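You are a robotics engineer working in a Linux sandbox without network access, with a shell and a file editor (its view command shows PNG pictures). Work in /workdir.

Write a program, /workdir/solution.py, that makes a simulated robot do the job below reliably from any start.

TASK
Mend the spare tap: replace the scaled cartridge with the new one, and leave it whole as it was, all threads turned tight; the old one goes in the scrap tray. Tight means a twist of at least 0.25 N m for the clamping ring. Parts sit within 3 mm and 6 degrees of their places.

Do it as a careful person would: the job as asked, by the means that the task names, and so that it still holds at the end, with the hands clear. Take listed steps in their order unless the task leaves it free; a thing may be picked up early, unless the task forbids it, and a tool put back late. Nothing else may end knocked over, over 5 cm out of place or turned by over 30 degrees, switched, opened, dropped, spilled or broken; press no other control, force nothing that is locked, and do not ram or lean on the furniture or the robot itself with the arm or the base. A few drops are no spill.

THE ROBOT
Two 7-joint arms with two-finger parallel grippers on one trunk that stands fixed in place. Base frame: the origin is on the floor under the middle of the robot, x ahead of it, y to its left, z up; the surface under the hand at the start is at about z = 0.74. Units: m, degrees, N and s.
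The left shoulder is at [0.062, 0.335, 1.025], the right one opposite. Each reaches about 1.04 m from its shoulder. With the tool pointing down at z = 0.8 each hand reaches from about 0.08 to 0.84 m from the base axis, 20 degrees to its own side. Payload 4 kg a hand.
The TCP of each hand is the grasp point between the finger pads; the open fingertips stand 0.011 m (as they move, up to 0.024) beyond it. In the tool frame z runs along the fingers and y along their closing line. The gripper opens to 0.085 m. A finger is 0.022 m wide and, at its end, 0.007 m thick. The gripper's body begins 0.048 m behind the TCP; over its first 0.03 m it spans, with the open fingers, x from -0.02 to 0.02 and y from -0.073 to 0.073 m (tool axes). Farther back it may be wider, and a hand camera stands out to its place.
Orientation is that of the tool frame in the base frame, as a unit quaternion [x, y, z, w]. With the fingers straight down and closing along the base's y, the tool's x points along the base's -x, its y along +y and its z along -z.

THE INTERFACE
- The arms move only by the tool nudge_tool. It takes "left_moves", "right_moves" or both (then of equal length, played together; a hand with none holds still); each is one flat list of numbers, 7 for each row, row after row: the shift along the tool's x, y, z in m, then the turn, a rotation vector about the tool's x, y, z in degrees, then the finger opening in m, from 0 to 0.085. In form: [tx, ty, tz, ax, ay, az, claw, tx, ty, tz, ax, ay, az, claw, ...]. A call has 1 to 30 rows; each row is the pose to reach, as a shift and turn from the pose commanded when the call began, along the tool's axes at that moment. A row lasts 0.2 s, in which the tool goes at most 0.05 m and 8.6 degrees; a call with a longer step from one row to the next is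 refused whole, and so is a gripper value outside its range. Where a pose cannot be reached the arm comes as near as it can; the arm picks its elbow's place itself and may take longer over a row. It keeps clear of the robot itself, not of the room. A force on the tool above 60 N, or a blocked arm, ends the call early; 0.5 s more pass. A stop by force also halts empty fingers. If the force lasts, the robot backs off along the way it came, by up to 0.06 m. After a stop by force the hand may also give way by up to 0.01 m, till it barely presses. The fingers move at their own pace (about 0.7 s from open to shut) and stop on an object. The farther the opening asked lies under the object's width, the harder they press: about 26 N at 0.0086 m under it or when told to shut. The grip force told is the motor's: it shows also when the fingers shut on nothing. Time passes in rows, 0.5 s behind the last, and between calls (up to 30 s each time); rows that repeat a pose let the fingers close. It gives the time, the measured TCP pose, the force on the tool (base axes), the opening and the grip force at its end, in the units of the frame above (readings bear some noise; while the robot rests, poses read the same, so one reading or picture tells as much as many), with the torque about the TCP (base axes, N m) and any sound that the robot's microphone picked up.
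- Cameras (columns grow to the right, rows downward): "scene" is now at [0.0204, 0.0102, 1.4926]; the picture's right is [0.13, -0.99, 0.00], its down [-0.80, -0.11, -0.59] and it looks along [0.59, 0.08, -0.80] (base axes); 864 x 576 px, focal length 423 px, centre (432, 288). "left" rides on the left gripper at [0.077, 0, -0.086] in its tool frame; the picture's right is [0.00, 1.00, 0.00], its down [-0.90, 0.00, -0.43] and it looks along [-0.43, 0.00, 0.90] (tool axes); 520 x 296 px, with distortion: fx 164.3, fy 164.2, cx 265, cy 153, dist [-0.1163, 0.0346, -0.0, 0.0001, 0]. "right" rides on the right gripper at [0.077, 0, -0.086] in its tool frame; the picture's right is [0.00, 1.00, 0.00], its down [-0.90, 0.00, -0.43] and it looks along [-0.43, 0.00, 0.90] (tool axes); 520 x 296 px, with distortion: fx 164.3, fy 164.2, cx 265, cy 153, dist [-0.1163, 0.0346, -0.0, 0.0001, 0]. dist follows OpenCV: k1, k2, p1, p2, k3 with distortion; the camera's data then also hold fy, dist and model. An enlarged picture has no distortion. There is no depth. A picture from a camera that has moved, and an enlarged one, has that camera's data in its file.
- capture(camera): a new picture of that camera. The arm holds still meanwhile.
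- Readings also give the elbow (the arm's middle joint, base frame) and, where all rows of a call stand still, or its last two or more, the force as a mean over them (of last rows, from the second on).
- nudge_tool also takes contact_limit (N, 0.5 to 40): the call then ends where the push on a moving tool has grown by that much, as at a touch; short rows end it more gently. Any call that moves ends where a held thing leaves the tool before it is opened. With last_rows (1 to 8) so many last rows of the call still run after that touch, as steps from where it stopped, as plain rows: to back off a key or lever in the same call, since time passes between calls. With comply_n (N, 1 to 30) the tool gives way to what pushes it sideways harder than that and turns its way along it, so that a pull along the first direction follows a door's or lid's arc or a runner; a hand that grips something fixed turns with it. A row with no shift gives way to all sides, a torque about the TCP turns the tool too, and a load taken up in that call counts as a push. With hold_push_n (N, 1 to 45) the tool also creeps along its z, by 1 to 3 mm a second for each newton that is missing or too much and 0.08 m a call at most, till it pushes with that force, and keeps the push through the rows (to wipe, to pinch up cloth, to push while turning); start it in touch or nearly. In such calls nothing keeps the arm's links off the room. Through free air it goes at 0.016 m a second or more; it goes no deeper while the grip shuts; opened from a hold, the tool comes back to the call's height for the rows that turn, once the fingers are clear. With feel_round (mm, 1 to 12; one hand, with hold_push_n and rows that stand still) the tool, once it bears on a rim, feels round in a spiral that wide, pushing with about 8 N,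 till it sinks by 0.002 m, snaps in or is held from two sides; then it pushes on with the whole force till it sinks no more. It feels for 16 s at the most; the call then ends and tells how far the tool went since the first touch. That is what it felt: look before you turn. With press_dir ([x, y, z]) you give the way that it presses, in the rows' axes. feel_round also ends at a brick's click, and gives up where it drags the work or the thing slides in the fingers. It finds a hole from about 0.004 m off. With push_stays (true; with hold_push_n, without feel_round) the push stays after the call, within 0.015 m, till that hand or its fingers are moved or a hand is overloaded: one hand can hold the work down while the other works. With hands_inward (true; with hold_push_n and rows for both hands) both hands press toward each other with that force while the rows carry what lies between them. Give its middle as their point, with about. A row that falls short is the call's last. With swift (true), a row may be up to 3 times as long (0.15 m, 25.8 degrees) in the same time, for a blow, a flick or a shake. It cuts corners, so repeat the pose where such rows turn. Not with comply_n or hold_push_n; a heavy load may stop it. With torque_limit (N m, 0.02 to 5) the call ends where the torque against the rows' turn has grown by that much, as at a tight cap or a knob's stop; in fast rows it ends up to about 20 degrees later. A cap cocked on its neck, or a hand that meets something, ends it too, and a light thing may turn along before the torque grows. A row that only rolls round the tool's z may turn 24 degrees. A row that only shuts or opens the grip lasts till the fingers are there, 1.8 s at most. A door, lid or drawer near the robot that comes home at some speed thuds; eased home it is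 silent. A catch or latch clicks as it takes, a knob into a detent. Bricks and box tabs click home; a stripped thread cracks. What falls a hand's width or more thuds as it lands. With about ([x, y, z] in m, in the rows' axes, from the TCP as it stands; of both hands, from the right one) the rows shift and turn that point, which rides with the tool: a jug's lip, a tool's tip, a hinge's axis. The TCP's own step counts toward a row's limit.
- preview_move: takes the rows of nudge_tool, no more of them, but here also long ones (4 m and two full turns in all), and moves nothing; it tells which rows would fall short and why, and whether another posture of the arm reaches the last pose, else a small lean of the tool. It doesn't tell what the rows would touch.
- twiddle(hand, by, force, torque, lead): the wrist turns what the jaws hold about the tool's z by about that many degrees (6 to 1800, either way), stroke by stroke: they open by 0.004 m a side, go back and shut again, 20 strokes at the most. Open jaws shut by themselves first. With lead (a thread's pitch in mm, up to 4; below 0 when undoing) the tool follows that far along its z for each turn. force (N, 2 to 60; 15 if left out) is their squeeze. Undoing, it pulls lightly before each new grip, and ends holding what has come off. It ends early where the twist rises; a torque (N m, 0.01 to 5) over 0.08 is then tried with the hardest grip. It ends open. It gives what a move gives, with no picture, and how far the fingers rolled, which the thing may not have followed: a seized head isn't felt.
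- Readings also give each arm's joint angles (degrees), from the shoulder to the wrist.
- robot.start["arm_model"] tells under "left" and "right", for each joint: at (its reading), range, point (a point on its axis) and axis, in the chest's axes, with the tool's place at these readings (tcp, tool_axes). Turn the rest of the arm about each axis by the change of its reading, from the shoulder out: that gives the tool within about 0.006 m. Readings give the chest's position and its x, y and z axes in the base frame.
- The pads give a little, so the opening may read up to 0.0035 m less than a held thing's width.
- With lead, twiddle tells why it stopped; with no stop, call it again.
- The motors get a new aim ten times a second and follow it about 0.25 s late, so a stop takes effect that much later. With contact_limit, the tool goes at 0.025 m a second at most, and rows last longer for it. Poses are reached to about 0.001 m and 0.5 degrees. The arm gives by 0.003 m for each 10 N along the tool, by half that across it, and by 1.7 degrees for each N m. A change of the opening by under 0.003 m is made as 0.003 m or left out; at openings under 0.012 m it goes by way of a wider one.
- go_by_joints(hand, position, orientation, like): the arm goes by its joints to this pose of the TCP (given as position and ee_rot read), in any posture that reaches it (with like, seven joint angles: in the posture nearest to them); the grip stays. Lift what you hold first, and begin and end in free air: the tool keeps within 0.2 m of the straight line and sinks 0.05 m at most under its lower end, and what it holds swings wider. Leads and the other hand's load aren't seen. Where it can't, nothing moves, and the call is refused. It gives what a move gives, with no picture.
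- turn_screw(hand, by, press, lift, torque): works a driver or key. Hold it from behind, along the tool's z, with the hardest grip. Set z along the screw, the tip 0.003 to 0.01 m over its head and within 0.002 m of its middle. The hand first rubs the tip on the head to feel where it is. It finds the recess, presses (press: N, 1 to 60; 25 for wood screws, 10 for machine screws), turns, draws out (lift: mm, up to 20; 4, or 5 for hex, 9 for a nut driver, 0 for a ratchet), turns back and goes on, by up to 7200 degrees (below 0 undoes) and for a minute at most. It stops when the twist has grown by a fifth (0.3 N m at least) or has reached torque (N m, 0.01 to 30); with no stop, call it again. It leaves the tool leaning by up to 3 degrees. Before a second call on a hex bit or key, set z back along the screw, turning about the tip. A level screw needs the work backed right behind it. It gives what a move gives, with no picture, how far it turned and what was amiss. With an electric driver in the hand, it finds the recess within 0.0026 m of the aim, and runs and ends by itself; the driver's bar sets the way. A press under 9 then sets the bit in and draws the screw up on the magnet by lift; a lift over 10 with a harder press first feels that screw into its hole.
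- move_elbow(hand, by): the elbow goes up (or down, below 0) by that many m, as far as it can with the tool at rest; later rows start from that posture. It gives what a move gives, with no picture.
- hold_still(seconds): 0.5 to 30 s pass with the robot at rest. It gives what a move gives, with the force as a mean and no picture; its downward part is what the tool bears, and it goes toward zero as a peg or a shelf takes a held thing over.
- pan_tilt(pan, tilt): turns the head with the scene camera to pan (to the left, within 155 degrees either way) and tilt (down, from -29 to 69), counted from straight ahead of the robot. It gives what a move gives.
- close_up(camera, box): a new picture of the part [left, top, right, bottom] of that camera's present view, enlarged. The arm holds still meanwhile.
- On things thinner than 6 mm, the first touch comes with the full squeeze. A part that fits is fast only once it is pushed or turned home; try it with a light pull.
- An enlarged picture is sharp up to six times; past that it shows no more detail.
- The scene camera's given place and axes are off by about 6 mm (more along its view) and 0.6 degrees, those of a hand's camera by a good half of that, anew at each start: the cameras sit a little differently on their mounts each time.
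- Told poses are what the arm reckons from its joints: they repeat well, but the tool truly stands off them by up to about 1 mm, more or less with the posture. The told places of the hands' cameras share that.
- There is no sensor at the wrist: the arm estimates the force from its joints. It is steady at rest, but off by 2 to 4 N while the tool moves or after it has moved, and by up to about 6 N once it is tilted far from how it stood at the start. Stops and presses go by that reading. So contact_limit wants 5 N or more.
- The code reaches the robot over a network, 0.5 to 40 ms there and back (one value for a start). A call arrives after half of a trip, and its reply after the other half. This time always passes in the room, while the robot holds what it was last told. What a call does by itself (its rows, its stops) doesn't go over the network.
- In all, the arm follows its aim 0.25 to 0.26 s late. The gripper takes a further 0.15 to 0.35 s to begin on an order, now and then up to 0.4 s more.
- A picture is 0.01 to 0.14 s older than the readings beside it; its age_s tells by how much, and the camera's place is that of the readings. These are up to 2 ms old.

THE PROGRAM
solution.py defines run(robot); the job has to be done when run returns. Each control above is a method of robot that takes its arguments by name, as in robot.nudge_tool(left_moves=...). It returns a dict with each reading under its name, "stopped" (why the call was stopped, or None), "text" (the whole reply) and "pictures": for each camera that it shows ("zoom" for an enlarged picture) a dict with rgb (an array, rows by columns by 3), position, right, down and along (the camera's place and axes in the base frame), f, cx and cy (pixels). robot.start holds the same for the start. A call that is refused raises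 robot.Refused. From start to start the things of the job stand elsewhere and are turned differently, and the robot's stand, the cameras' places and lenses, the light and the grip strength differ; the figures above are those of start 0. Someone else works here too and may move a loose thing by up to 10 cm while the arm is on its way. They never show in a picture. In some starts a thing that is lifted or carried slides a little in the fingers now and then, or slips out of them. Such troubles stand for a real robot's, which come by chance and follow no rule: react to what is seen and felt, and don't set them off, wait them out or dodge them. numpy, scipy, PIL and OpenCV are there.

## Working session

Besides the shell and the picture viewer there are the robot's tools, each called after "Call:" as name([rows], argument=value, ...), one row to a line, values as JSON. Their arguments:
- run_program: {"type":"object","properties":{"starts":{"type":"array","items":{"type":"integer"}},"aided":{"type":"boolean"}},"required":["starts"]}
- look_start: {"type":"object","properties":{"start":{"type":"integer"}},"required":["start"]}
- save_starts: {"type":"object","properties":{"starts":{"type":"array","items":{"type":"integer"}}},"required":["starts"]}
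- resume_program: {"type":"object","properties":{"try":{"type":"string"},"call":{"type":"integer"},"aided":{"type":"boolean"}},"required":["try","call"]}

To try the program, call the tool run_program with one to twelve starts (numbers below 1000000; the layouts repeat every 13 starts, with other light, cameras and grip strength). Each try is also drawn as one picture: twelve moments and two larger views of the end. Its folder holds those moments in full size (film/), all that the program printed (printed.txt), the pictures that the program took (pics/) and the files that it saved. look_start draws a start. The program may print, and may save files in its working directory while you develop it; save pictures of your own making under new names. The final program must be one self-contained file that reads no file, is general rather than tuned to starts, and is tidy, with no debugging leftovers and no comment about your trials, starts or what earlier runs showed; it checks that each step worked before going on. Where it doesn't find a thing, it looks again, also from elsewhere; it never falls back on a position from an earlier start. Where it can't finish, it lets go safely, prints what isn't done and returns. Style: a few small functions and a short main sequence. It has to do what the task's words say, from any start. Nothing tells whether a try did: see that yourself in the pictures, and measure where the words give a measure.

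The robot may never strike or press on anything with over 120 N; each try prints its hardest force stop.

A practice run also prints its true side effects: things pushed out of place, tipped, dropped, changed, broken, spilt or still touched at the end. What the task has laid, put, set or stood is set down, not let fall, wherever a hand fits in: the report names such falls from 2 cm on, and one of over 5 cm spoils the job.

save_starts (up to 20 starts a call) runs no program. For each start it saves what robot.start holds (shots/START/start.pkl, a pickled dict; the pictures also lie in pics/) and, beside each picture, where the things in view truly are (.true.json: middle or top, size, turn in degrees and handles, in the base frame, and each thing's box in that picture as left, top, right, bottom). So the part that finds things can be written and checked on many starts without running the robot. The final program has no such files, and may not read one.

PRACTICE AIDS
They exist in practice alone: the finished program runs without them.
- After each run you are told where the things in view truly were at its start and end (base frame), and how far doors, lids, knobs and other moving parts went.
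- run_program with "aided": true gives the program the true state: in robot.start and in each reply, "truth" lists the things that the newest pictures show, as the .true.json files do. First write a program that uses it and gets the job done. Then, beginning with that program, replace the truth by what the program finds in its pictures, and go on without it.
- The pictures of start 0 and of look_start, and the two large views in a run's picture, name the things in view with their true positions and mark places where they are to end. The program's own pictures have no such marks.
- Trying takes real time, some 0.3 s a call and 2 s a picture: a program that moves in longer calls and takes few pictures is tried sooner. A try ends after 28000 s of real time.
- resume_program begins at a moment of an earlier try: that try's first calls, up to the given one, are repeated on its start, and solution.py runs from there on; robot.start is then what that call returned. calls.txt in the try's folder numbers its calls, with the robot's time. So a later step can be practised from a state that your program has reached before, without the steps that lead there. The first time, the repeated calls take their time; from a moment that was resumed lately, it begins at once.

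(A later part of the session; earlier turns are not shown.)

```bash
cd /workdir; cat src/c_things.py src/d_arm.py src/e_job.py
```

```text
# ------------------------------------------------------------------ the things of the job

UPRIGHT, ON_SIDE, UPSIDE_DOWN = (0, 0, 0), (0, -90, 0), (0, 180, 0)


class Thing:
    """waist: height and width at which it is held; faces: in how many directions it can be held;
    seat: its foot's height in the tap; entry: how far above the seat it has to be lined up."""

    def __init__(self, name, solids, colour="plain", waist=(0, 0), faces=12, seat=0, entry=0, rests=(UPRIGHT,)):
        self.name, self.solids, self.colour, self.skin = name, solids, colour, skin(solids)
        self.waist, self.faces, self.seat, self.entry, self.rests = waist, faces, seat, entry, rests
        self.middle = (self.skin.min(0) + self.skin.max(0)) / 2
        self.pose, self.lost = None, True

    def place(self):
        return apply(self.pose, self.middle)

    def rested(self, m, floor):
        """The pose, raised or lowered onto a floor."""
        return up(floor - apply(m, self.skin)[:, 2].min()) @ m

    def attitudes(self):
        """The ways in which it can lie on a floor, with its middle over the origin."""
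        for tilt in self.rests:
            period = 360 / self.faces if tilt != ON_SIDE and self.faces > 2 else 360
            for heading in np.arange(0, period, 12 if period == 360 else 30):
                yield self.rested(pose(heading=heading) @ pose(tilt=tilt) @ pose(-self.middle), 0)


def cartridge(name, colour):
    solids = [lathe((17.5, 0), (17.5, 36)), lathe((12.5, 50), smooth=((12.5, 36), (11.5, 51))),
              box((-4.4, 4.4), (-4.4, 4.4), (51, 71)), box((17, 20.3), (-2.3, 2.3), (28, 36))]
    return Thing(name, solids, colour, (0.061, 0.009), 4, seat=0.092, entry=0.036, rests=(UPRIGHT, ON_SIDE))


def lever():
    handle = moved(pose((0.02, 0, 0.0165), tilt=(0, -3, 0)), [box((0, 65), (-7, 7), (0, 4.5))])
    solids = [lathe((21.7, 2), (18.7, 25.2), smooth=((19, 0), (21.7, 20.5), (9, 25.8))), *handle]
    return Thing("lever", solids, "plain", (0.010, 0.044), 2, seat=0.144, entry=0.019,
                 rests=(UPRIGHT, UPSIDE_DOWN, (90, 8, 8), (-90, 8, -8)))


def shroud():
    solids = [lathe((26.5, 0), (26.5, 19), (13.2, 27), (24.5, 0))]
    return Thing("shroud", solids, "plain", (0.010, 0.053), seat=0.116, entry=0.017,
                 rests=(UPRIGHT, ON_SIDE, UPSIDE_DOWN))


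def ring():
    solids = [lathe((23.2, 0), (23.2, 15), (13, 15), (20.8, 0))]
    return Thing("clamping ring", solids, "brass", (0.008, 0.0475), seat=0.118, entry=0.012,
                 rests=(UPRIGHT, ON_SIDE, UPSIDE_DOWN))


def tap():
    spout = moved(pose((0, 0, 0.062), tilt=(0, 79, 0)), [lathe(smooth=((10.5, 20), (10.5, 128)), sides=24)])
    return Thing("tap", [box((-64.7, 105), (-61.7, 61.7), (0, 27)), lathe((26.5, 27), (26.5, 116.5)),
                         lathe((20.4, 116.5), (20.4, 128), (18.6, 128)), *spout], faces=1)


def tray():
    floor, whole = box((-46, 46), (-56, 56), (1, 4)), lathe((13, 0), (13, 24), (10.5, 24), sides=24, stretch=(37, 47))
    thing = Thing("scrap tray", [floor, whole], faces=2)
    thing.skin = thing.skin[(abs(thing.skin[:, :2]) > (0.045, 0.055)).any(1) | (thing.skin[:, 2] < 0.005)]
    return thing


def board():
    return Thing("board", [box((-265, 265), (-135, 135), (0, 8))], "red", faces=2)


# ------------------------------------------------------------------ an arm

WIDE, UPPER_ARM, FOREARM = 0.085, 0.421, 0.315


def fingertips(opening):
    """How far the fingertips stand beyond the TCP."""
    return np.interp(opening, [0.025, 0.045, 0.053, 0.07, WIDE], [0.0238, 0.022, 0.0208, 0.017, 0.011])


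@functools.cache
def hand_shape(opening):
    """The hand's solids in the tool frame, the camera last, and points all over them."""
    half, tip = opening * 500, fingertips(opening) * 1000
    solids = [box((-wide, wide), (side * half, side * (half + thick)), (start, end))
              for side in (-1, 1)
              for wide, thick, start, end in ((11, 7, tip - 38, tip), (11, 14, tip - 38, tip - 16), (14, 31, -48, tip - 38))]
    solids += [box((-20, 20), (-half - 31, half + 31), (-78, -48)), lathe((45, -78), (45, -160)),
               box((30, 102), (-62, 62), (-125, -80))]
    return solids, skin(solids)


def open_pads():
    """The plates and rubber pads of the wide open fingers, in the tool frame."""
    profile = [(-11, -25), (11, -25), (11, 8.5), (7.4, 12.1), (-7.4, 12.1), (-11, 8.5)]
    edges = [(k + i, k + (i + 1) % 6) for k in (0, 6) for i in range(6)] + [(0, 6), (1, 7)]
    return [Solid(np.array([(x, side * y, z) for y in faces for x, z in profile]) / 1000, edges)
            for side in (-1, 1) for faces in ((42.4, 43.8), (43.8, 48.7))]


class Arm:
    """One arm. Its heading is the direction in which its camera stands out."""

    def __init__(self, job, side):
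        self.job, self.side, self.sign = job, side, 1 if side == "left" else -1
        self.shoulder = np.array([0.06, 0.33 * self.sign, 1.025])
        self.lens = job.reply["pictures"][side]
        self.mount, self.mount_error = inv(self.pose) @ camera_pose(self.lens), np.eye(4)
        self.opening = WIDE
        self.part = self.hold = self.held_width = None

    def read(self, name):
        return self.job.reply[f"{self.side}_{name}"]

    @property
    def pose(self):
        return pose(self.read("position"), tilt=Rotation.from_quat(self.read("ee_rot")).as_rotvec(degrees=True))

    @property
    def wrist(self):
        """The last joint's angle, counted as a roll about the tool's z."""
        return self.read("joint angles")[6] * self.sign

    def bearing(self, place):
        return np.degrees(np.arctan2(*(place - self.shoulder)[1::-1]))

    def over(self, place, heading=None):
        """The hand pointing down at a place, by default with the wrist at ease."""
        return pose(place, self.bearing(place) - 60 * self.sign if heading is None else heading) @ FLIP

    def wrist_angles(self, m):
        """The last three joints' angles at a pose with the elbow up, or None out of reach."""
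        x, y, z = reach = apply(m, np.array([0, 0, -0.31])) - self.shoulder
        length = norm(reach)
        if not 0.25 < length < 0.728:
            return None
        slope = np.arccos(z / length) + np.arccos((FOREARM ** 2 + length ** 2 - UPPER_ARM ** 2) / (2 * FOREARM * length))
        forearm = Rotation.from_euler("ZY", [np.arctan2(y, x), slope])
        swing, bend, twist = (forearm.inv() * Rotation.from_matrix(m[:3, :3])).as_euler("ZYZ", degrees=True)
        return swing, bend, wrap(twist + 180)

    def strain(self, m):
        """How far from ease the wrist is at a pose; infinite if it should not go there."""
        swing, bend, twist = self.wrist_angles(m) or (0, 0, 0)
        return abs(twist - 60 * self.sign) + abs(swing) if abs(swing) < 100 and 25 < bend < 114 and abs(twist) < 150 else np.inf

    def raise_elbow(self):
        """Long turns of the hand drag the elbow sideways; bring it back up."""
        across = np.cross((0, 0, 1), apply(self.pose, np.array([0, 0, -0.31])) - self.shoulder)
        if abs((self.read("elbow") - self.shoulder) @ across) > 0.08 * norm(across):
            self.job.reply = self.job.robot.move_elbow(hand=self.side, by=0.3)
            log_move(self, self.pose, {"elbow": 1})  #dev
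            self.check_hold()

    def path(self, goal, step):
        """Poses from here to the goal, rolling the way that the wrist allows."""
        start = self.pose
        change = inv(start) @ goal
        turn = Rotation.from_matrix(change[:3, :3])
        roll = np.degrees(2 * np.arctan2(*turn.as_quat()[2:]))
        swing = (turn * Rotation.from_euler("z", -roll, degrees=True)).as_rotvec(degrees=True)
        if abs(wrap(roll)) > 20:
            roll = wrap(self.wrist + roll) - self.wrist
        else:
            roll = wrap(roll)
        count = 1 + int(max(norm(change[:3, 3]) / step, np.hypot(roll, norm(swing)) / 8))
        return [start @ pose(change[:3, 3] * s, roll * s, swing * s) for s in np.linspace(0, 1, count + 1)]

    def follow(self, poses, **options):
        """Go from the first pose through the others. Tells whether something stopped the arm."""
        for first in range(0, len(poses) - 1, 30):
            rows = [inv(poses[first]) @ m for m in poses[first + 1:first + 31]]
            moves = [float(v) for m in rows for v in
                     (*m[:3, 3], *Rotation.from_matrix(m[:3, :3]).as_rotvec(degrees=True), self.opening)]
            self.job.reply = self.job.robot.nudge_tool(**{f"{self.side}_moves": moves}, **options)
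            self.job.snapped |= "heard: snap" in self.job.reply["text"]
            log_move(self, poses[-1], options)  #dev
            self.check_hold()
            if self.job.reply["stopped"]:
                return True
        return False

    def check_hold(self):
        if self.part:
            part, self.part.pose = self.part, self.pose @ self.hold
            if self.read("width") < 0.004 or "left the tool" in (self.job.reply["stopped"] or ""):
                part.lost = True
                self.grip(self.held_width + 0.02)
                raise Mishap(f"the {part.name} slipped out of the hand")

    def move(self, goal, step=0.025, **options):
        return self.follow(self.path(goal, step), **options)

    def feel(self, goal, force=6):
        """Move slowly. Tells whether the hand touched something on the way."""
        return self.move(goal, 0.004, contact_limit=force)

    def line_up(self, goal):
        """Come down to the goal in steps, each of which makes up for the last one's error."""
        for height in (0.008, 0.003, 0):
            self.move(up(height) @ goal)

    def roll(self, angle, step=22, **options):
        """Turn about the tool's z alone; clockwise, seen from above, when pointing down."""
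        count = 1 + int(abs(angle) / step)
        return self.follow([pose(heading=a) for a in np.linspace(0, angle, count + 1)], **options)

    def stay(self, rows=1, **options):
        return self.follow([np.eye(4)] * (rows + 1), **options)

    def grip(self, opening):
        self.opening, self.part = min(round(opening, 3), WIDE), None
        self.stay()

    def let_go(self):
        """Open the fingers and lift them clear."""
        self.grip(self.read("width") + 0.02)
        self.move(up(0.045) @ self.pose)

    def look(self, points):
        """An enlarged picture of these points from the hand's camera, once the arm has settled."""
        self.job.reply = self.job.robot.hold_still(seconds=0.5)
        self.check_hold()
        seen = apply(inv(self.pose @ self.mount), points)
        rays = seen[:, :2] / np.maximum(seen[:, 2:], 0.03)
        squares = (rays ** 2).sum(1, keepdims=True).clip(0, 2)
        bend = 1 + self.lens["dist"][0] * squares + self.lens["dist"][1] * squares ** 2
        at = rays * bend * self.lens["f"] + (self.lens["cx"], self.lens["cy"])
        picture = Picture(self.job.close_up(self.side, at, self.lens), self.mount_error)
        picture.screens = moved(self.pose, hand_shape(round(max(self.read("width"), 0), 3))[0][:-2])
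        return picture

    def learn_camera(self):
        """Learn how the hand's camera truly sits from how it sees the open fingers."""
        pads = open_pads()
        picture = self.look(apply(self.pose, np.concatenate([pad.corners for pad in pads])))
        picture.screens = []
        match, m = fit(picture, pads, [self.pose @ up(z) for z in (-0.008, -0.004, 0, 0.004, 0.008)], 0.009, ON_MOUNT)
        log_pads(self, picture, pads, match, m)  #dev
        if match < 0.4:
            raise Mishap(f"the {self.side} hand's fingers were not seen")
        self.mount_error = self.mount_error @ inv(picture.camera) @ self.pose @ inv(m) @ picture.camera


# ------------------------------------------------------------------ what is known of the bench

class Job:
    def __init__(self, robot):
        self.robot, self.reply = robot, robot.start
        self.arms = [Arm(self, "left"), Arm(self, "right")]
        self.arm = self.busy = None
        self.table, self.snapped = 0.74, False
        self.board, self.tap, self.tray = board(), tap(), tray()
        self.lever, self.shroud, self.ring = lever(), shroud(), ring()
        self.old, self.new = cartridge("scaled cartridge", "plain"), cartridge("new cartridge", "blue")
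        self.things = [self.board, self.tap, self.tray, self.lever, self.shroud, self.ring, self.old, self.new]
        self.fitted = {part: up(part.seat) for part in (self.old, self.ring, self.shroud, self.lever)}

    def close_up(self, camera, pixels, whole):
        size = np.array(whole["rgb"].shape[1::-1])
        low = np.clip(pixels.min(0) - 8, 0, size - 50)
        high = np.clip(pixels.max(0) + 8, low + 50, size)
        return self.robot.close_up(camera=camera, box=[int(v) for v in (*low, *high)])["pictures"]["zoom"]

    def shape(self, thing):
        """A thing's solids; the tap's include the parts fitted to it."""
        parts = self.fitted.items() if thing is self.tap else ()
        return thing.solids + [s for part, m in parts for s in moved(m, part.solids)]

    def note(self, thing, m):
        thing.pose, thing.lost = m, False
        for part, seat in self.fitted.items() if thing is self.tap else ():
            part.pose, part.lost = m @ seat, False

    def others(self, thing):
        return [t for t in self.things[1:] if t is not thing and not t.lost]

    def obstacles(self, without=None):
        points = [apply(t.pose, t.skin) for t in self.others(without)]
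        return cKDTree(np.concatenate(points + [np.zeros((1, 3))]))

    def floors(self, place, doubt=0.0, without=None):
        """The heights of the surfaces that may lie under a place."""
        points = place + grid((-doubt, 0, doubt), (-doubt, 0, doubt))
        heights = np.full(len(points), self.table)
        for thing in (self.board, self.tray, self.tap):
            if thing is not without and not thing.lost:
                deck, local = thing.solids[0].corners, apply(inv(thing.pose), points)
                heights[((local > deck.min(0)) & (local < deck.max(0)))[:, :2].all(1)] = thing.pose[2, 3] + deck[:, 2].max()
        return sorted(set(heights))

    def in_tray(self, part):
        return (abs(apply(inv(self.tray.pose), part.place())) < (0.045, 0.055, 0.05)).all()

    def on_axis(self, part):
        """Whether the part is in or on top of the tap."""
        return gap(part.pose, self.tap.pose) < 0.02 and part.pose[2, 3] > self.tap.pose[2, 3] + 0.07


def clearance(obstacles, points):
    return min(obstacles.query(points, distance_upper_bound=0.05)[0].min(), 0.05)


def arc(job, arm, goal):
    """Poses from here to the goal, raised as far as the things in the way demand."""
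    obstacles = job.obstacles(arm.part)
    body = [hand_shape(round(max(opening, 0), 3))[1] for opening in (arm.read("width"), arm.opening)[:1 if arm.part else 2]]
    body = np.concatenate(body + ([apply(arm.hold, arm.part.skin)] if arm.part else []))
    line, needed = arm.path(goal, 0.025), []
    for m in line:
        points = apply(m, body)
        rise = max(0, job.table + 0.03 - points[:, 2].min())
        while clearance(obstacles, points + (0, 0, rise)) < 0.012:
            rise += 0.005
        needed.append(m[2, 3] + rise)
    ridge = np.minimum(np.maximum.accumulate(needed), np.maximum.accumulate(needed[::-1])[::-1])
    ridge, poses = maximum_filter1d(ridge, 5), line[:1]
    for m, height in zip([line[0], *line, line[-1]], [ridge[0], *ridge, needed[-1]]):
        climb = height - poses[-1][2, 3]
        poses += [up(h - m[2, 3]) @ m for h in np.linspace(height - climb, height, 2 + int(abs(climb) / 0.025))[1:]]
    return poses


def travel(job, arm, goal):
    """Go to the goal, or as near above it as is clear. The other arm makes way first."""
    if job.busy not in (arm, None):
        rest(job, job.busy)
    job.busy, poses = arm, arc(job, arm, goal)
    if arm.follow(poses):
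        raise Mishap("the arm met something on its way")
    arm.raise_elbow()
    if norm(arm.pose[:3, 3] - poses[-1][:3, 3]) > 0.006:
        arm.move(poses[-1])


def rest(job, arm):
    travel(job, arm, arm.over(arm.shoulder + (0.3, 0, 0.06)))
    job.busy = None
```

```bash
cd /workdir; cat src/f_find.py src/g_handle.py
```

```text
# ------------------------------------------------------------------ finding things

SEEN = 0.33


def judge(job, picture, thing, guesses, radius, spread, grain=0.0015, frame=None):
    """(match, pose) of a thing in a picture; no match if the colour there is not the thing's."""
    screens = picture.screens
    picture.screens = screens + [s for t in job.others(thing) if t is not job.tray
                                 and not (thing is job.tap and t in job.fitted) for s in moved(t.pose, t.solids)]
    match, m = fit(picture, job.shape(thing), guesses, radius, spread, grain, frame)
    inside = apply(m, thing.skin[::5] * 0.85 + thing.middle * 0.15)
    share = picture.colour(thing.colour, inside).mean()
    log_fit(job, picture, thing, match, m, share, (guesses, radius, spread, grain, frame))  #dev
    picture.screens = screens
    return (match if share > 0.15 else 0), m


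def around(thing, margin):
    points = apply(thing.pose, thing.skin[::9])
    return np.concatenate([points + shift for shift in grid((-margin, margin), (-margin, margin))])


def look_at(job, arm, thing):
    """A picture of a thing; of the tap, its top and the block behind it."""
    if thing is job.tap:
        return arm.look(apply(thing.pose, grid((-0.04, 0.04), (-0.04, 0.04)).repeat(2, 0) + [(0, 0, 0.09), (0, 0, 0.17)] * 4))
    return arm.look(around(thing, 0.012))


def measure(job, picture, thing, guesses, radius, grain=0.0015):
    """(match, pose) of a thing, taken to rest as guessed unless the picture tells otherwise."""
    match, m = judge(job, picture, thing, guesses, radius, FLAT, grain)
    if thing.seat:
        better, n = judge(job, picture, thing, [m], 0.003, UNEVEN)
        if better > match + 0.08 and (abs(n[2, 3] - m[2, 3]) > 0.005 or abs(tilt_of(n) - tilt_of(m)) > 4):
            m = n
        match = max(match, better - 0.05)
    return match, m


def confirm(job, picture, thing, radius=0.012):
    """Measure a thing near where it is thought to be."""
    guesses = [thing.pose]
    if thing.seat and not job.on_axis(thing):
        guesses += [thing.rested(thing.pose, floor) for floor in job.floors(thing.place(), 0.02)]
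    match, m = measure(job, picture, thing, guesses, radius)
    if match < SEEN:
        thing.lost = True
        raise Mishap(f"the {thing.name} is not where it was")
    job.note(thing, m)


def arm_for(job, place):
    """The arm that is to look at a place: the one in use, if it reaches that far."""
    able = [arm for arm in (job.busy, job.arm) if arm and arm.strain(arm.over(np.array([*place[:2], job.table + 0.08]))) < np.inf]
    return able[0] if able else job.arms[int(place[1] < 0)]


def camera_over(job, arm, place, height, aside=0.0):
    """Bring a hand's camera over a place, or as near to that as the arm reaches."""
    goal = arm.over(np.array([*place[:2], height])) @ pose((aside - arm.mount[0, 3], 0, 0))
    away = goal[:3, 3] + (0, 0, 0.31) - arm.shoulder
    limit = np.sqrt(0.72 ** 2 - away[2] ** 2)
    goal[:2, 3] -= away[:2] * max(0, 1 - limit / norm(away[:2]))
    travel(job, arm, goal)


def guesses_on_tap(job, part):
    """Ways in which the part might have fallen back on the tap."""
    tilts = [UPRIGHT] + [(15 * np.cos(a), 15 * np.sin(a), 0) for a in np.arange(6) * np.pi / 3]
    return [job.tap.pose @ pose((0, 0, part.seat + height), tilt=tilt)
            for height in np.arange(0, 0.04, 0.006) for tilt in tilts]


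def find(job, picture, thing, cells, radius):
    """(match, pose) of the thing within the radius of one of these places, however it lies."""
    attitudes, guesses, found = list(thing.attitudes()), [], [(0, None)]
    for cell in cells:
        patch = cell + grid(*[np.linspace(-0.04, 0.04, 30)] * 2) + (0, 0, 0.015)
        if picture.colour(thing.colour, patch).mean() > 0.01:
            guesses += [pose((*cell[:2], floor)) @ m for floor in job.floors(cell, radius, thing) for m in attitudes]
    if guesses:
        found.append(measure(job, picture, thing, guesses, radius, radius / 10))
    if thing.seat and min(gap(pose(cell), job.tap.pose) for cell in cells) < 0.045:
        found.append(judge(job, picture, thing, guesses_on_tap(job, thing), 0.006, UNEVEN))
    return max(found, key=lambda f: f[0])


def search(job, thing):
    """Look for a thing from above, first where it was last and then all over the bench."""
    last = thing.place() if thing.pose is not None else job.board.place()
    tiles = apply(job.board.pose, grid(np.arange(-0.4, 0.41, 0.2), np.arange(-0.3, 0.11, 0.2)))
    for centre in [last, *sorted(tiles, key=lambda t: norm(t - last))]:
        centre = np.array([*centre[:2], job.table])
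        arm = arm_for(job, centre)
        camera_over(job, arm, centre, job.table + 0.23)
        picture = arm.look(centre + grid((-0.15, 0.15), (-0.15, 0.15)) + (0, 0, 0.02))
        match, m = find(job, picture, thing, centre + grid(*[np.arange(-0.09, 0.1, 0.06)] * 2), 0.03)
        if match > SEEN and identify(job, thing, m):
            return
    raise Stuck(f"the {thing.name} was not found")


def identify(job, thing, m):
    """Check a find from close by, and tell which way a standing cartridge's lug points."""
    if thing not in (job.tap, job.tray):
        thing.pose = m
        arm = arm_for(job, thing.place())
        camera_over(job, arm, thing.place(), thing.place()[2] + 0.07, 0 if thing.faces == 4 else 0.07)
        picture = look_at(job, arm, thing)
        match, m = find(job, picture, thing, [thing.place()], 0.015)
        if match < SEEN:
            return False
    if thing.faces == 4 and tilt_of(m) < 45:
        _, m = judge(job, picture, thing, [m @ pose(heading=h) for h in range(0, 90, 10)], 0.0015, FLAT)
        lug = grid((0.019, 0.0195), (-0.001, 0, 0.001)) + (0, 0, 0.036)
        m = max((m @ pose(heading=h) for h in range(0, 360, 90)), key=lambda n: picture.colour(thing.colour, apply(n, lug)).mean())
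        log_lug(job, picture, thing, m, lug)  #dev
    job.note(thing, m)
    return True


def biggest_patch(picture, colour, height):
    """Where the biggest patch of a colour lies on a level plane: its outline's points, or None."""
    xs, ys = np.arange(0.2, 1.0, 0.003), np.arange(-0.7, 0.7, 0.003)
    mask = picture.colour(colour, (grid(xs, ys) + (0, 0, height)).reshape(len(xs), len(ys), 3)) > 0.5
    mask = cv2.morphologyEx(mask.astype(np.uint8), cv2.MORPH_OPEN, np.ones((3, 3)))
    mask = cv2.morphologyEx(mask, cv2.MORPH_CLOSE, np.ones((25, 25)))
    patches = cv2.findContours(mask, cv2.RETR_EXTERNAL, cv2.CHAIN_APPROX_NONE)[0]
    if patches:
        columns, rows = max(patches, key=cv2.contourArea)[:, 0].T
        return np.transpose([xs[rows], ys[columns]]).astype(np.float32)


def find_board(job):
    for pan in (None, 0, 25, -25):
        if pan is not None:
            job.reply = job.robot.pan_tilt(pan=pan, tilt=50)
        shot = job.robot.capture(camera="scene")["pictures"]["scene"]
        patch = biggest_patch(Picture(shot), "red", job.table + 0.008)
        if patch is not None:
            middle, sides, angle = cv2.minAreaRect(patch)
            if abs(max(sides) - 0.53) < 0.08:
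                heading = (angle + 90 * (sides[1] > sides[0])) % 180 - 180
                job.note(job.board, pose((*middle, job.table), heading))
                return shot
    raise Stuck("the work board was not found")


def survey(job):
    """Find the board, tap, tray and new cartridge roughly, with the head's camera."""
    for arm in job.arms:
        rest(job, arm)
        arm.learn_camera()
    shot = find_board(job)
    region = apply(job.board.pose, grid((-0.3, 0.3), (-0.28, 0.2)))
    at = Picture(shot).pixels(np.concatenate([region, region + (0, 0, 0.1)]))
    picture = Picture(job.close_up("scene", np.transpose([at.real, at.imag]), shot))
    for thing, turn in ((job.tap, 360), (job.tray, 180)):
        guesses = [job.board.pose @ pose((x, 0, 0.008), h) for x in (-0.13, 0.13) for h in range(0, turn, 15)]
        match, m = judge(job, picture, thing, guesses, 0.13, FLAT, 0.004)
        if match > 0.2:
            job.note(thing, m)
            picture.blank(apply(m, thing.skin))
    patch = biggest_patch(picture, "blue", job.table + 0.025)
    if patch is not None:
        job.new.pose = pose((*patch.mean(0), job.table))
    job.arm = job.arms[int(job.board.pose[1, 3] < 0)]
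    if job.tap.lost:
        search(job, job.tap)
    job.arm = job.arms[int(job.tap.pose[1, 3] < 0)]


def measure_tap(job):
    """Find the tap exactly with the working hand's camera, and feel how high it is."""
    arm, tap = job.arm, job.tap
    rough = tap.pose

    def above(height):
        return arm.over(apply(tap.pose, np.array([0, 0, 0.17 + fingertips(0) + height])))

    if tap.lost:
        search(job, tap)
    arm.opening = 0.0
    travel(job, arm, above(0.035))
    confirm(job, look_at(job, arm, tap), tap, 0.04)
    arm.move(above(0.015))
    if not arm.feel(above(-0.015)):
        raise Mishap("the tap's top was not felt")
    rise = arm.pose[2, 3] - above(0)[2, 3]
    log(f"rise {rise:.4f} tcp z {arm.pose[2, 3]:.4f}")  #dev
    arm.let_go()
    job.table += rise
    job.note(tap, up(rise) @ tap.pose)
    shift = tap.pose[:3, 3] - rough[:3, 3]
    for thing in (job.board, job.tray, job.new):
        if thing.pose is not None and norm(shift) < 0.04:
            thing.pose = pose(shift) @ thing.pose


# ------------------------------------------------------------------ picking up and setting down

def grips(part, leans):
    """Ways to hold the part as it lies: (the hand's pose in the part's frame, width, lean)."""
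    lying = 45 < tilt_of(part.pose) < 135
    for lean in leans:
        height, width = (0.018, 0.035) if part.faces == 4 and (lying or lean) else part.waist
        room = width / 2 if lying else min(height, 0.010)
        bite = min(0.012, (room - 0.0015 - 0.011 * abs(np.sin(np.radians(lean)))) / np.cos(np.radians(lean)))
        centre, first = apply(part.pose, np.array([0, 0, height])), heading_of(part.pose, 2 if lying else 0)
        for heading in first + np.arange(0, 360, 180 if lying else 360 / part.faces):
            hand = pose(centre, heading) @ pose(tilt=(0, lean, 0)) @ FLIP @ up(bite - fingertips(width))
            yield inv(part.pose) @ hand, width, lean


def cost(obstacles, arm, hand, width):
    """How awkward a pose of the hand is; infinite if it is out of reach or touches something."""
    points = apply(hand, hand_shape(round(width + 0.02, 3))[1])
    room = min(clearance(obstacles, points + (0, 0, rise)) for rise in (0, 0.02, 0.04))
    if room < 0.005 or arm.strain(up(0.04) @ hand) == np.inf:
        return np.inf
    return arm.strain(hand) + 5000 * max(0, 0.02 - room)


def best_grip(job, arms, part, options, goal=None):
    """The handiest (arm, grip, width) for these options, or None."""
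    obstacles, ranked = job.obstacles(part), []
    for arm, (grip, width, lean) in itertools.product(arms, list(options)):
        price = cost(obstacles, arm, part.pose @ grip, width) + 5 * abs(lean) + 400 * (arm is not job.arm)
        ranked.append((price + (0 if goal is None else arm.strain(goal @ grip)), arm, grip, width))
    price, *choice = min(ranked, key=lambda r: r[0], default=(np.inf,))
    return choice if price < np.inf else None


def pick(job, part, arm, grip, width):
    """Look once more from just above, then go down and close on the part."""
    thing = job.tap if part in job.fitted else part
    arm.opening = round(width + 0.02, 3)
    for _ in range(3):
        travel(job, arm, up(0.04) @ part.pose @ grip)
        before = part.pose
        confirm(job, look_at(job, arm, thing), thing)
        if gap(before, part.pose) < 0.006:
            break
    arm.move(up(0.025) @ part.pose @ grip)
    if arm.feel(part.pose @ grip, 8) and arm.pose[2, 3] > (part.pose @ grip)[2, 3] + 0.003:
        thing.lost = True
        raise Mishap(f"the fingers met something above the {part.name}")
    arm.grip(0)
    if abs(arm.read("width") - width) > 0.004:
        thing.lost = True
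        arm.let_go()
        raise Mishap(f"the fingers missed the {part.name}")
    hold = inv(arm.pose) @ part.pose
    arm.part, arm.held_width = part, arm.read("width")
    arm.hold = pose((0, -(hold @ grip)[1, 3], 0)) @ hold


def free_spot(job, arm, attitudes):
    """A pose for the held part on the table before the board, clear of everything else."""
    part, obstacles, ranked = arm.part, job.obstacles(arm.part), []
    for spot in apply(job.board.pose, grid(np.arange(-0.27, 0.28, 0.03), (-0.2, -0.25))):
        for attitude in attitudes:
            m = part.rested(pose(spot) @ attitude, job.table)
            price = job.arm.strain(job.arm.over(spot + (0, 0, 0.12))) + 1000 * (gap(m, job.tap.pose) + 0.3 * gap(m, part.pose))
            ranked.append((price + arm.strain(m @ inv(arm.hold)), m))
    for price, m in sorted(ranked, key=lambda r: r[0]):
        if price < np.inf and clearance(obstacles, apply(m, part.skin)) > 0.045 \
                and cost(obstacles, arm, m @ inv(arm.hold), arm.held_width) < np.inf:
            return m
    raise Stuck(f"there is no free place for the {part.name}")


def set_down(job, arm, goal):
    """Lower the held part till it stands, and let go."""
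    part, hand = arm.part, goal @ inv(arm.hold)
    travel(job, arm, up(0.022) @ hand)
    for _ in range(3):
        if arm.pose[2, 3] > hand[2, 3] + 0.002:
            arm.feel(up(-0.008) @ hand)
    log(f"set down {part.name} high {arm.pose[2, 3] - hand[2, 3]:.4f}")  #dev
    part.pose = up(goal[2, 3] - part.pose[2, 3]) @ part.pose
    arm.let_go()


def park(job, arm, turn=np.eye(4)):
    """Set the held part down on a free spot, after turning it over as told."""
    attitude = turn @ arm.part.pose
    attitude[:3, 3] = 0
    nearest = min(((pose(heading=h) @ pose(tilt=tilt)) for tilt in arm.part.rests for h in range(0, 360, 2)),
                  key=lambda m: angle_between(m, attitude))
    headings = range(0, 360, 30) if arm.part.faces > 2 else (0, 180)
    set_down(job, arm, free_spot(job, arm, [pose(heading=h) @ nearest for h in headings]))


def turn_up(job, part):
    """Give a fallen part a quarter turn toward upright. Tells whether a hand could get at it."""
    options = [(g, w, 0) for g, w, _ in grips(part, [30]) if tilt_of(part.pose) > 135 or g[2, 0] > 0]
    choice = best_grip(job, job.arms, part, options)
    if choice:
        pick(job, part, *choice)
        arm = choice[0]
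        park(job, arm, pose(tilt=90 * arm.pose[:3, 1]))
        part.lost = True
    return bool(choice)


def lay_ready(job, part, goal=None):
    """Bring the part to stand where the working hand can take it from above; gives that grip."""
    for _ in range(6):
        for arm in job.arms:
            if arm.part:
                park(job, arm)
        for thing in (job.tap, part):
            if thing.lost:
                search(job, thing)
        if tilt_of(part.pose) < 45:
            if choice := best_grip(job, [job.arm], part, grips(part, [0]), goal):
                return choice
        elif turn_up(job, part):
            continue
        choice = best_grip(job, job.arms, part, grips(part, [0, 20, -20, 35, -35]))
        if not choice:
            break
        pick(job, part, *choice)
    raise Stuck(f"no hand can get at the {part.name}")
```

```bash
cd /workdir; cat src/h_steps.py src/z_dev.py; cat dev/build.py
```

```text
# ------------------------------------------------------------------ the steps

PITCH, THREAD, STROKE = 0.0015, 1110, 155


def take_off(job, part):
    """Pull a part off the tap and stand it on the table."""
    arm = job.arm
    if not arm.part:
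        if part.lost and part not in job.fitted:
            search(job, part)
        if not job.on_axis(part):
            return
        pick(job, part, *lay_ready(job, part))
    if part in job.fitted:
        del job.fitted[part]
        arm.move(up(0.02) @ arm.pose, 0.006)
    park(job, arm)


def stroke_start(job, wrist):
    """Open the fingers, roll back to that wrist angle and take the ring again, on the tap's axis."""
    arm, ring = job.arm, job.ring
    arm.grip(ring.waist[1] + 0.014)
    arm.roll(wrist - arm.wrist)
    confirm(job, look_at(job, arm, job.tap), job.tap)
    goal = arm.over(ring.pose[:3, 3] + (0, 0, fingertips(ring.waist[1]) + 0.002), heading_of(arm.pose))
    for _ in range(3):
        if norm(arm.pose[:3, 3] - goal[:3, 3]) > 0.0007:
            arm.move(goal)
    arm.grip(0)
    if abs(arm.read("width") - ring.waist[1]) > 0.003:
        raise Mishap("the fingers missed the ring")


def turn_ring(job, angle, **options):
    """Roll the hand with the ring. Gives how far it went and whether something stopped it."""
    arm, ring = job.arm, job.ring
    start = heading_of(arm.pose)
    stopped = arm.roll(angle, **options)
    turned = (start - heading_of(arm.pose) + 15 * np.sign(angle)) % (360 * np.sign(angle)) - 15 * np.sign(angle)
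    height = np.clip(job.fitted[ring][2, 3] - turned / 360 * PITCH, ring.seat, ring.seat + THREAD / 360 * PITCH)
    job.fitted[ring] = up(height)
    log(f"turned {turned:.0f} stopped {stopped} ring z {height - ring.seat:.4f}")  #dev
    return turned, stopped


def unscrew(job, ring):
    """Undo the ring till it lifts freely; it stays in the hand."""
    arm, undone = job.arm, 0
    if ring not in job.fitted:
        return
    pick(job, ring, *lay_ready(job, ring))
    arm.part = None
    while undone < 2.5 * THREAD:
        arm.move(up(0.0015) @ arm.pose)
        undone -= turn_ring(job, -STROKE - arm.wrist)[0]
        if undone > THREAD + 20:
            arm.part, arm.hold = ring, inv(arm.pose) @ job.tap.pose @ job.fitted.pop(ring)
            if not arm.feel(up(0.008) @ arm.pose):
                return
            note_fitted(job, ring, THREAD / 360 * PITCH)
        stroke_start(job, STROKE)
    raise Stuck("the clamping ring does not come off")


def scrap(job, part):
    """Set the old cartridge down in the tray, as near its middle as the arm reaches."""
    arm, tray = job.arm, job.tray
    if tray.lost:
        search(job, tray)
    if not arm.part:
        pick(job, part, *lay_ready(job, part))
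    job.fitted.pop(part, None)
    spots = sorted(grid(*[np.linspace(-0.024, 0.024, 9)] * 2), key=norm)
    for _ in range(3):
        goals = [pose(apply(tray.pose, spot + (0, 0, 0.004)), heading_of(part.pose)) for spot in spots]
        goal = min(goals, key=lambda m: arm.strain(up(0.04) @ m @ inv(arm.hold)) == np.inf)
        travel(job, arm, up(0.04) @ goal @ inv(arm.hold))
        before = tray.pose
        confirm(job, look_at(job, arm, tray), tray, 0.024)
        if gap(before, tray.pose) < 0.004:
            break
    set_down(job, arm, goal)
    confirm(job, look_at(job, arm, part), part)
    if not job.in_tray(part):
        raise Mishap(f"the {part.name} is not in the tray")


def sight(job, arm):
    """With a part over the tap, measure how it sits in the hand and where the tap is."""
    part, picture = arm.part, look_at(job, arm, job.tap)
    pads = arm.pose @ up(0.012)
    guesses = [changed(part.pose, np.array([0, 0, z, 0, tilt, 0]), pads) for z in (0, 4, 8) for tilt in (0, 10, -10)]
    match, m = judge(job, picture, part, guesses, 0.003, IN_HAND, frame=pads)
    log_hold(arm, m)  #dev
    if match > SEEN:
        part.pose, arm.hold = m, inv(arm.pose) @ m
    confirm(job, picture, job.tap)
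    return match > SEEN


def put_on(job, part, proud):
    """Lower a part onto the tap till it rests, at most so far above its seat; it stays in the hand."""
    arm, tap = job.arm, job.tap

    def hand(height):
        heading = heading_of(part.pose if part is job.ring else tap.pose)
        return pose(apply(tap.pose, np.array([0, 0, part.seat + height])), heading) @ inv(arm.hold)

    def too_high():
        log(f"put_on {part.name} high {arm.pose[2, 3] - hand(0)[2, 3]:.4f} off {arm.pose[:2, 3] - hand(0)[:2, 3]}")  #dev
        return arm.pose[2, 3] - hand(0)[2, 3] > proud

    if tap.lost:
        search(job, tap)
    if not arm.part:
        pick(job, part, *lay_ready(job, part, None if part is job.ring else tap.pose))
    travel(job, arm, hand(part.entry + 0.014))
    if not sight(job, arm) or tilt_of(arm.hold @ FLIP) > 6:
        park(job, arm)
        part.lost = True
        raise Mishap(f"the {part.name} sat askew in the hand")
    arm.line_up(hand(part.entry + 0.003))
    arm.feel(hand(-0.003))
    if too_high():
        arm.stay(2, hold_push_n=10, feel_round=3)
    if too_high():
        park(job, arm)
        part.lost = True
        raise Mishap(f"the {part.name} did not go on")


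def note_fitted(job, part, height=0.0):
    job.fitted[part] = up(part.seat + height)
    job.note(job.tap, job.tap.pose)


def insert(job, part):
    put_on(job, part, 0.004)
    job.arm.let_go()
    note_fitted(job, part)


def press_on(job, part, opening):
    """Put a push-fit part on, and press on its top with the fingertips till it snaps home."""
    arm, job.snapped = job.arm, False
    put_on(job, part, 0.006)
    arm.let_go()
    top = apply(job.tap.pose, np.array([0, 0, part.seat + part.skin[:, 2].max() + fingertips(opening)]))
    hand = arm.over(top, heading_of(arm.pose))
    arm.grip(opening)
    arm.move(up(0.012) @ hand)
    arm.feel(up(-0.003) @ hand)
    for force in (33, 45):
        log(f"press {part.name} high {arm.pose[2, 3] - hand[2, 3]:.4f} snapped {job.snapped}")  #dev
        arm.stay(6, hold_push_n=force)
        if job.snapped:
            break
    arm.move(up(0.049) @ arm.pose, 0.05)
    if not job.snapped:
        raise Mishap(f"the {part.name} did not snap home")
    note_fitted(job, part)


def twists(arm, count):
    """The torques read while the hand turns on clockwise in very small steps."""
    for _ in range(count):
        arm.roll(1.5)
        yield arm.read("wrist_torque")[2]


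def tighten(arm, idle):
    """Turn on while the ring resists. Tells whether it bears a twist well above the one asked for."""
    felt = []
    for twist in twists(arm, 20):
        felt.append(twist - idle)
        if felt[-1] > 0.62 or len(felt) > 3 and not 0.1 < np.mean(felt[-3:]) < 0.35:
            break
    return felt[-1] > 0.62 or np.mean(felt[-3:]) >= 0.35


def turn_till_tight(job, ring):
    """Screw the ring down, slowly for the last part. Tells whether it got tight."""
    arm, idle = job.arm, None
    for _ in range(2 * THREAD // 270):
        stroke_start(job, -STROKE)
        arm.move(up(-0.0025) @ arm.pose)
        if idle is None:
            idle = np.mean(list(twists(arm, 4)))
            log(f"idle {idle:.2f} grip {arm.read('gripper_force')}")  #dev
        for _ in range(4):
            left, fast = STROKE - arm.wrist, (job.fitted[ring][2, 3] - ring.seat) / PITCH * 360 - 150
            if left < 25:
                break
            _, stopped = turn_ring(job, min(left, fast) if fast > 25 else left, step=20 if fast > 25 else 6, torque_limit=0.3)
            if stopped and tighten(arm, idle):
                return True
    return False


def screw_on(job, ring):
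    if ring in job.fitted:
        pick(job, ring, *lay_ready(job, ring))
    else:
        put_on(job, ring, 0.0085)
        note_fitted(job, ring, THREAD / 360 * PITCH)
    tight = turn_till_tight(job, ring)
    job.arm.let_go()
    log(f"tight {tight} ring z {job.fitted[ring][2, 3] - ring.seat:.4f}")  #dev
    if not tight or job.fitted[ring][2, 3] > ring.seat + 0.001:
        unscrew(job, ring)
        take_off(job, ring)
        raise Mishap("the ring's thread did not take")
    note_fitted(job, ring)


def inspect(job):
    """See the tap whole, with the lever where it was."""
    arm, lever = job.arm, job.lever
    if job.tap.lost:
        search(job, job.tap)
    arm.opening = WIDE
    travel(job, arm, arm.over(apply(job.tap.pose, np.array([0, 0, 0.21])), heading_of(job.tap.pose)))
    picture = look_at(job, arm, job.tap)
    confirm(job, picture, job.tap)
    seat = lever.pose
    confirm(job, picture, lever)
    log(f"lever off {lever.pose[:3, 3] - seat[:3, 3]} {angle_between(lever.pose, seat):.1f}")  #dev
    if norm(lever.pose[:3, 3] - seat[:3, 3]) > 0.003 or angle_between(lever.pose, seat) > 6:
        raise Stuck("the lever does not sit as it did")


# ------------------------------------------------------------------ the job

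def loosen(job):
    """Open a hand that is shut on something fixed."""
    if job.busy and not job.busy.part and not job.busy.opening:
        job.busy.let_go()


def attempt(job, step, *details):
    for _ in range(6):
        try:
            return step(job, *details)
        except (Mishap, job.robot.Refused) as mishap:
            print(f"Trying again: {mishap}.")
            log_mishap(job, mishap)  #dev
            loosen(job)
    raise Stuck("it went wrong too often")


def withdraw(job):
    """Set down what is still held, and take the hand away."""
    loosen(job)
    if job.busy and job.busy.part:
        park(job, job.busy)
    if job.busy:
        rest(job, job.busy)


def run(robot):
    robot = Spy(robot)  #dev
    job = Job(robot)
    steps = {"find the things": (survey,),
             "measure the tap": (measure_tap,),
             "stand the new cartridge ready": (lay_ready, job.new),
             "pull off the lever": (take_off, job.lever),
             "pull off the shroud": (take_off, job.shroud),
             "undo the clamping ring": (unscrew, job.ring),
             "lay the ring aside": (take_off, job.ring),
             "put the scaled cartridge in the tray": (scrap, job.old),
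             "put in the new cartridge": (insert, job.new),
             "screw the ring tight": (screw_on, job.ring),
             "press on the shroud": (press_on, job.shroud, 0.03),
             "press on the lever": (press_on, job.lever, 0.0),
             "check the tap": (inspect,)}
    try:
        for name in list(steps):
            log_step(job, steps[name])  #dev
            attempt(job, *steps[name])
            del steps[name]
        print("The tap is mended.")
    except Stuck as reason:
        print(f"Stopped: {reason}. Not done: {'; '.join(steps)}.")
    try:
        attempt(job, withdraw)
    except Stuck as reason:
        print(f"The hand could not be cleared: {reason}.")
    log_end(job)  #dev


# ---- development logging
import time, pickle, traceback
np.set_printoptions(precision=4, suppress=True, linewidth=170)
LOG, FITS, STATE = [], [], {"truth": {}, "t": 0, "calls": 0, "t0": time.time(), "pic": 0}
NAMES = {"lever": "mixer lever", "shroud": "domed shroud", "tap": "spare tap"}
def log(text, loud=False):
    line = f"{STATE['calls']:4d} {STATE['t']:6.1f} {text}"
    with open("log.txt", "a") as f: f.write(line + "\n")
    if loud: print(line)
class Spy:
    def __init__(s, robot): s._r = robot
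    def __getattr__(s, name):
        a = getattr(s._r, name)
        if name in ("start", "Refused"): return a
        def call(**kw):
            r = a(**kw); STATE["calls"] += 1; STATE["t"] = r.get("time", STATE["t"])
            if "pictures" in r and r["pictures"]:
                STATE["pic"] = STATE["calls"] + 1
                STATE["truth"] = {t["name"]: t for t in r.get("truth", [])}
            return r
        return call
def log_move(arm, goal, options):
    r = arm.job.reply; m = arm.pose
    extra = [l[:100] for l in r["text"].split("\n") if not l.startswith(("left_", "right_", "chest", "head", "time")) and "joints allow" not in l]
    err = (m[:3, 3] - goal[:3, 3]) * 1000 if goal[2, 3] > 0.1 else ""
    log(f"   {arm.side[0]} p={m[:3, 3]} h={heading_of(m):.1f} tilt={180 - tilt_of(m):.1f} err={err if isinstance(err, str) else err.round(1)} F={arm.read('wrist_force')} Tz={arm.read('wrist_torque')[2]} w={arm.read('width')} wr={arm.wrist:.0f} q56={arm.read('joint angles')[4]:.0f},{arm.read('joint angles')[5]:.0f} {options or ''} {extra or ''}")
def log_fit(job, picture, thing, match, m, share, args=None):
    t = STATE["truth"].get(NAMES.get(thing.name, thing.name)); text = ""
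    if t and "centre" in t:
        solids = thing.solids
        pts = apply(m, np.concatenate([s.corners for s in solids])); mid = (pts.min(0) + pts.max(0)) / 2
        if thing.name == "tap": mid = apply(m, np.array([0.033, 0, 0.064]))
        text = f"TRUE {t['centre']} yaw {t.get('yaw')} tilt {t.get('tilt')} err={((mid - t['centre']) * 1000).round(1)}"
    log(f"FIT {len(FITS)} {thing.name} match={match:.2f} col={share:.2f} p={m[:3, 3]} h={heading_of(m):.1f} tilt={tilt_of(m):.1f} {text}")
    if thing.name == "tap": log("TRUTH " + "; ".join(f"{n[:7]} {v.get('centre')} y{v.get('yaw')} t{v.get('tilt')}" for n, v in STATE["truth"].items() if n in ("clamping ring", "new cartridge")))
    pts, *_ = picture.outline(job.shape(thing), m)
    FITS.append(dict(name=thing.name, match=match, pose=m, camera=picture.camera, call=picture.call, told=picture.told, all=STATE["truth"], px=picture.pixels(pts).astype(np.complex64), truth=t,
                     fitted={p.name: s for p, s in job.fitted.items()}, hands=[(a.pose, a.read("width"), a.part and a.part.name) for a in job.arms]))
    FITS[-1].update(args=args, screens=[s.corners.astype(np.float32) for s in picture.screens], things={t.name: t.pose for t in job.things if not t.lost})
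    with open("fits.pkl", "ab") as f: pickle.dump(FITS[-1:], f)
    FITS[-1] = dict(match=match, pose=m, name=thing.name)
def log_pads(arm, picture, pads, match, m):
    d = inv(arm.pose) @ m
    log(f"FIT {len(FITS)} PADS {arm.side} match={match:.2f} shift {(d[:3, 3] * 1000).round(2)} turn {Rotation.from_matrix(d[:3, :3]).as_rotvec(degrees=True).round(2)}")
    FITS.append(dict(name="pads", match=match, pose=m, camera=picture.camera, call=picture.call, told=picture.told, px=picture.pixels(picture.outline(pads, m)[0]), hands=[(arm.pose, 0.085, None)], args=None, fitted={}))
    with open("fits.pkl", "ab") as f: pickle.dump(FITS[-1:], f)
def log_lug(job, picture, thing, m, lug):
    log(f"LUG {[round(float(picture.colour(thing.colour, apply(m @ pose(heading=h), lug)).mean()), 2) for h in range(0, 360, 90)]} heading {heading_of(m):.1f} TRUE {STATE['truth'].get(thing.name, {}).get('yaw')}-90")
def log_hold(arm, m):
    d = inv(arm.pose) @ m @ inv(arm.hold); new = inv(arm.pose) @ m
    log(f"HOLD {arm.part.name} shift {((new[:3, 3] - arm.hold[:3, 3]) * 1000).round(1)} turn {Rotation.from_matrix(d[:3, :3]).as_rotvec(degrees=True).round(1)} now {(new[:3, 3] * 1000).round(1)}")
def log_step(job, step):
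    log(f"STEP {step[0].__name__} {step[1].name if len(step) > 1 else ''} real {time.time() - STATE['t0']:.0f}")
def log_mishap(job, mishap):
    log(f"MISHAP {mishap}", True)
def log_end(job):
    log(f"END real {time.time() - STATE['t0']:.0f}", True)
import sys, re, glob
final = "final" in sys.argv
files = sorted(glob.glob("/workdir/src/[a-y]_*.py")) + ([] if final else ["/workdir/src/z_dev.py"])
s = "".join(open(f).read() for f in files)
if final: s = "".join(l for l in s.splitlines(True) if not l.rstrip().endswith("#dev"))
open("/workdir/solution.py", "w").write(s)
compile(s, "solution.py", "exec"); print(len(s.splitlines()), "lines")
```

View /workdir/start0/pics/000_scene.png

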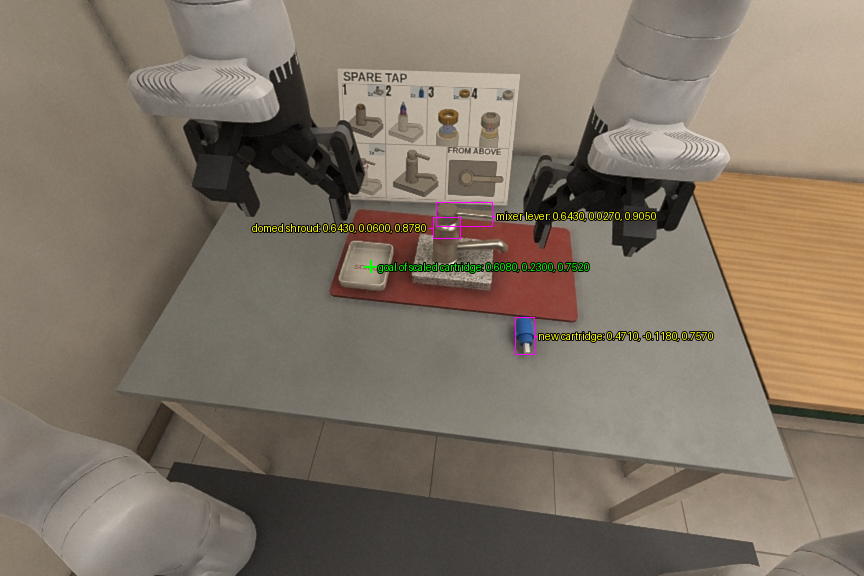

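```bash
cd /workdir; ls; ls runs | tail -30; ls shots | head -40; cat dev/vis.py dev/multi.py dev/lg.sh dev/ed.py; du -sh runs shots; df -h . | tail -1
```

```text
dev
pics
runs
shots
solution.py
src
start0
015_start10
016_start10
017_start0
018_start10
018_start12
018_start5
019_start13
019_start14
019_start15
019_start16
019_start17
019_start18
019_start19
019_start20
019_start21
019_start22
019_start23
019_start24
020_start13
020_start14
020_start16
020_start17
020_start20
020_start25
020_start26
020_start27
020_start28
020_start29
020_start30
020_start31
0
1
10
11
12
2
3
4
5
6
7
8
9
import sys, json, glob, os
import numpy as np, cv2
np.set_printoptions(precision=4, suppress=True, linewidth=170)
def lib(*names):
    g = {}
    src = "".join(open(f"/workdir/src/{n}.py").read() for n in names)
    exec(compile(src, "lib", "exec"), g)
    return g
def load(path):
    if not os.path.exists(path): path = glob.glob(path)[0]
    d = json.load(open(path[:-4] + ".json"))
    d["rgb"] = cv2.imread(path)[..., ::-1].copy()
    return d
def draw(g, pic, items, scale=2, edges=False, gain=1.3):
    im = cv2.resize(np.clip(pic.rgb[..., ::-1] * gain, 0, 255).astype(np.uint8), None, fx=scale, fy=scale, interpolation=cv2.INTER_CUBIC)
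    if edges:
        e = cv2.resize(np.abs(pic.edges).astype(np.float32), None, fx=scale, fy=scale, interpolation=cv2.INTER_NEAREST)[..., None] * 0.8
        im = (im * (1 - e) + np.array([255, 0, 255]) * e).astype(np.uint8)
    for solids, m in items:
        pts, *_ = pic.outline(solids, m)
        for z in (pic.pixels(pts) + 0.5 + 0.5j) * scale - 0.5 - 0.5j:
            cv2.circle(im, (int(z.real * 16), int(z.imag * 16)), 16, (0, 255, 0), -1, cv2.LINE_AA, 4)
    return im
def sheet(ims, cols, out="/tmp/m.png"):
    h, w = max(i.shape[0] for i in ims), max(i.shape[1] for i in ims)
    ims = [cv2.copyMakeBorder(i, 0, h - i.shape[0], 0, w - i.shape[1], 0) for i in ims]
    while len(ims) % cols: ims.append(np.zeros_like(ims[0]))
    cv2.imwrite(out, np.vstack([np.hstack(ims[i:i + cols]) for i in range(0, len(ims), cols)]))
def picfile(run, call):
    calls = [int(l.split()[0]) for l in open(run + "/calls.txt") if "close_up" in l]
    return sorted(glob.glob(run + "/pics/*zoom.png"), key=lambda f: int(os.path.basename(f).split("_")[0]))[calls.index(call)]
def fits(run):
    import pickle
    F = []
    with open(run + "/fits.pkl", "rb") as f:
        try:
            while True: F += pickle.load(f)
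        except EOFError: return F
def rundir(name):
    a, _, b = name.partition(":")
    return glob.glob(f"/workdir/runs/{a}_start{b}" if b else f"/workdir/runs/{a}*")[0]
def fitpic(g, run, k):
    run = rundir(run)
    f = fits(run)[k]
    p = g["Picture"](load(picfile(run, f["call"] - 1))); p.camera = f["camera"]
    return p, f
def full():
    os.chdir("/tmp"); g = {}; exec(open("/workdir/solution.py").read(), g); return g
"""multi.py run:start:fit[b|e] ... : overlays of logged fits from several runs (b bare, e edges)"""
from vis import *
ims = []; g = None
for a in sys.argv[1:]:
    r, s, k = a.split(":"); run = rundir(f"{r}:{s}"); mode = k[-1]; f = fits(run)[int(k.rstrip("be"))]
    im = cv2.imread(picfile(run, f["call"] - 1))
    z = 520 / im.shape[1] if im.shape[1] / im.shape[0] > 520 / 360 else 360 / im.shape[0]
    z *= float(os.environ.get("Z", 1))
    raw = im; im = cv2.resize(im, None, fx=z, fy=z, interpolation=cv2.INTER_CUBIC)
    if mode == "e":
        g = g or full(); e = cv2.resize(np.abs(g["edges_of"](raw[..., ::-1])).astype(np.float32), im.shape[1::-1], interpolation=cv2.INTER_NEAREST)[..., None]
        im = (im * (1 - e) + np.array([255, 0, 255]) * e).astype(np.uint8)
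    for p in [] if mode in "be" else (f["px"] + 0.5 + 0.5j) * z - 0.5 - 0.5j:
        cv2.circle(im, (int(p.real * 16), int(p.imag * 16)), 10, (0, 255, 0), -1, cv2.LINE_AA, 4)
    cv2.putText(im, f"{a} {f['name']} {f['match']:.2f}", (4, 16), 0, 0.5, (0, 255, 255), 1, cv2.LINE_AA)
    ims.append(im)
sheet(ims, int(os.environ.get("C", 2 if len(ims) <= 4 else 3)))
#!/bin/bash
# lg.sh run start fromcall tocall
awk -v a=$3 -v b=$4 '$1>=a && $1<=b' /workdir/runs/$1_start$2/log.txt | grep -v TRUTH | sed 's/  */ /g; s/stopped in row/row/; s/the force on the tool changed by as much as wa/touch/; s/contact_limit/cl/; s/clamping //; s/ cartridge//' | cut -c1-${W:-200}
def sub(p, a, b):
    p = "/workdir/src/" + p
    s = open(p).read(); assert s.count(a) == 1, (p, a, s.count(a)); open(p, 'w').write(s.replace(a, b))
def between(p, a, b, new):
    p = "/workdir/src/" + p
    s = open(p).read(); i = s.index(a); j = s.index(b, i) if b else len(s); open(p, 'w').write(s[:i] + new + s[j:])
474M	runs
44M	shots
/dev/vda        252G  1.9G   80G   3% /
```

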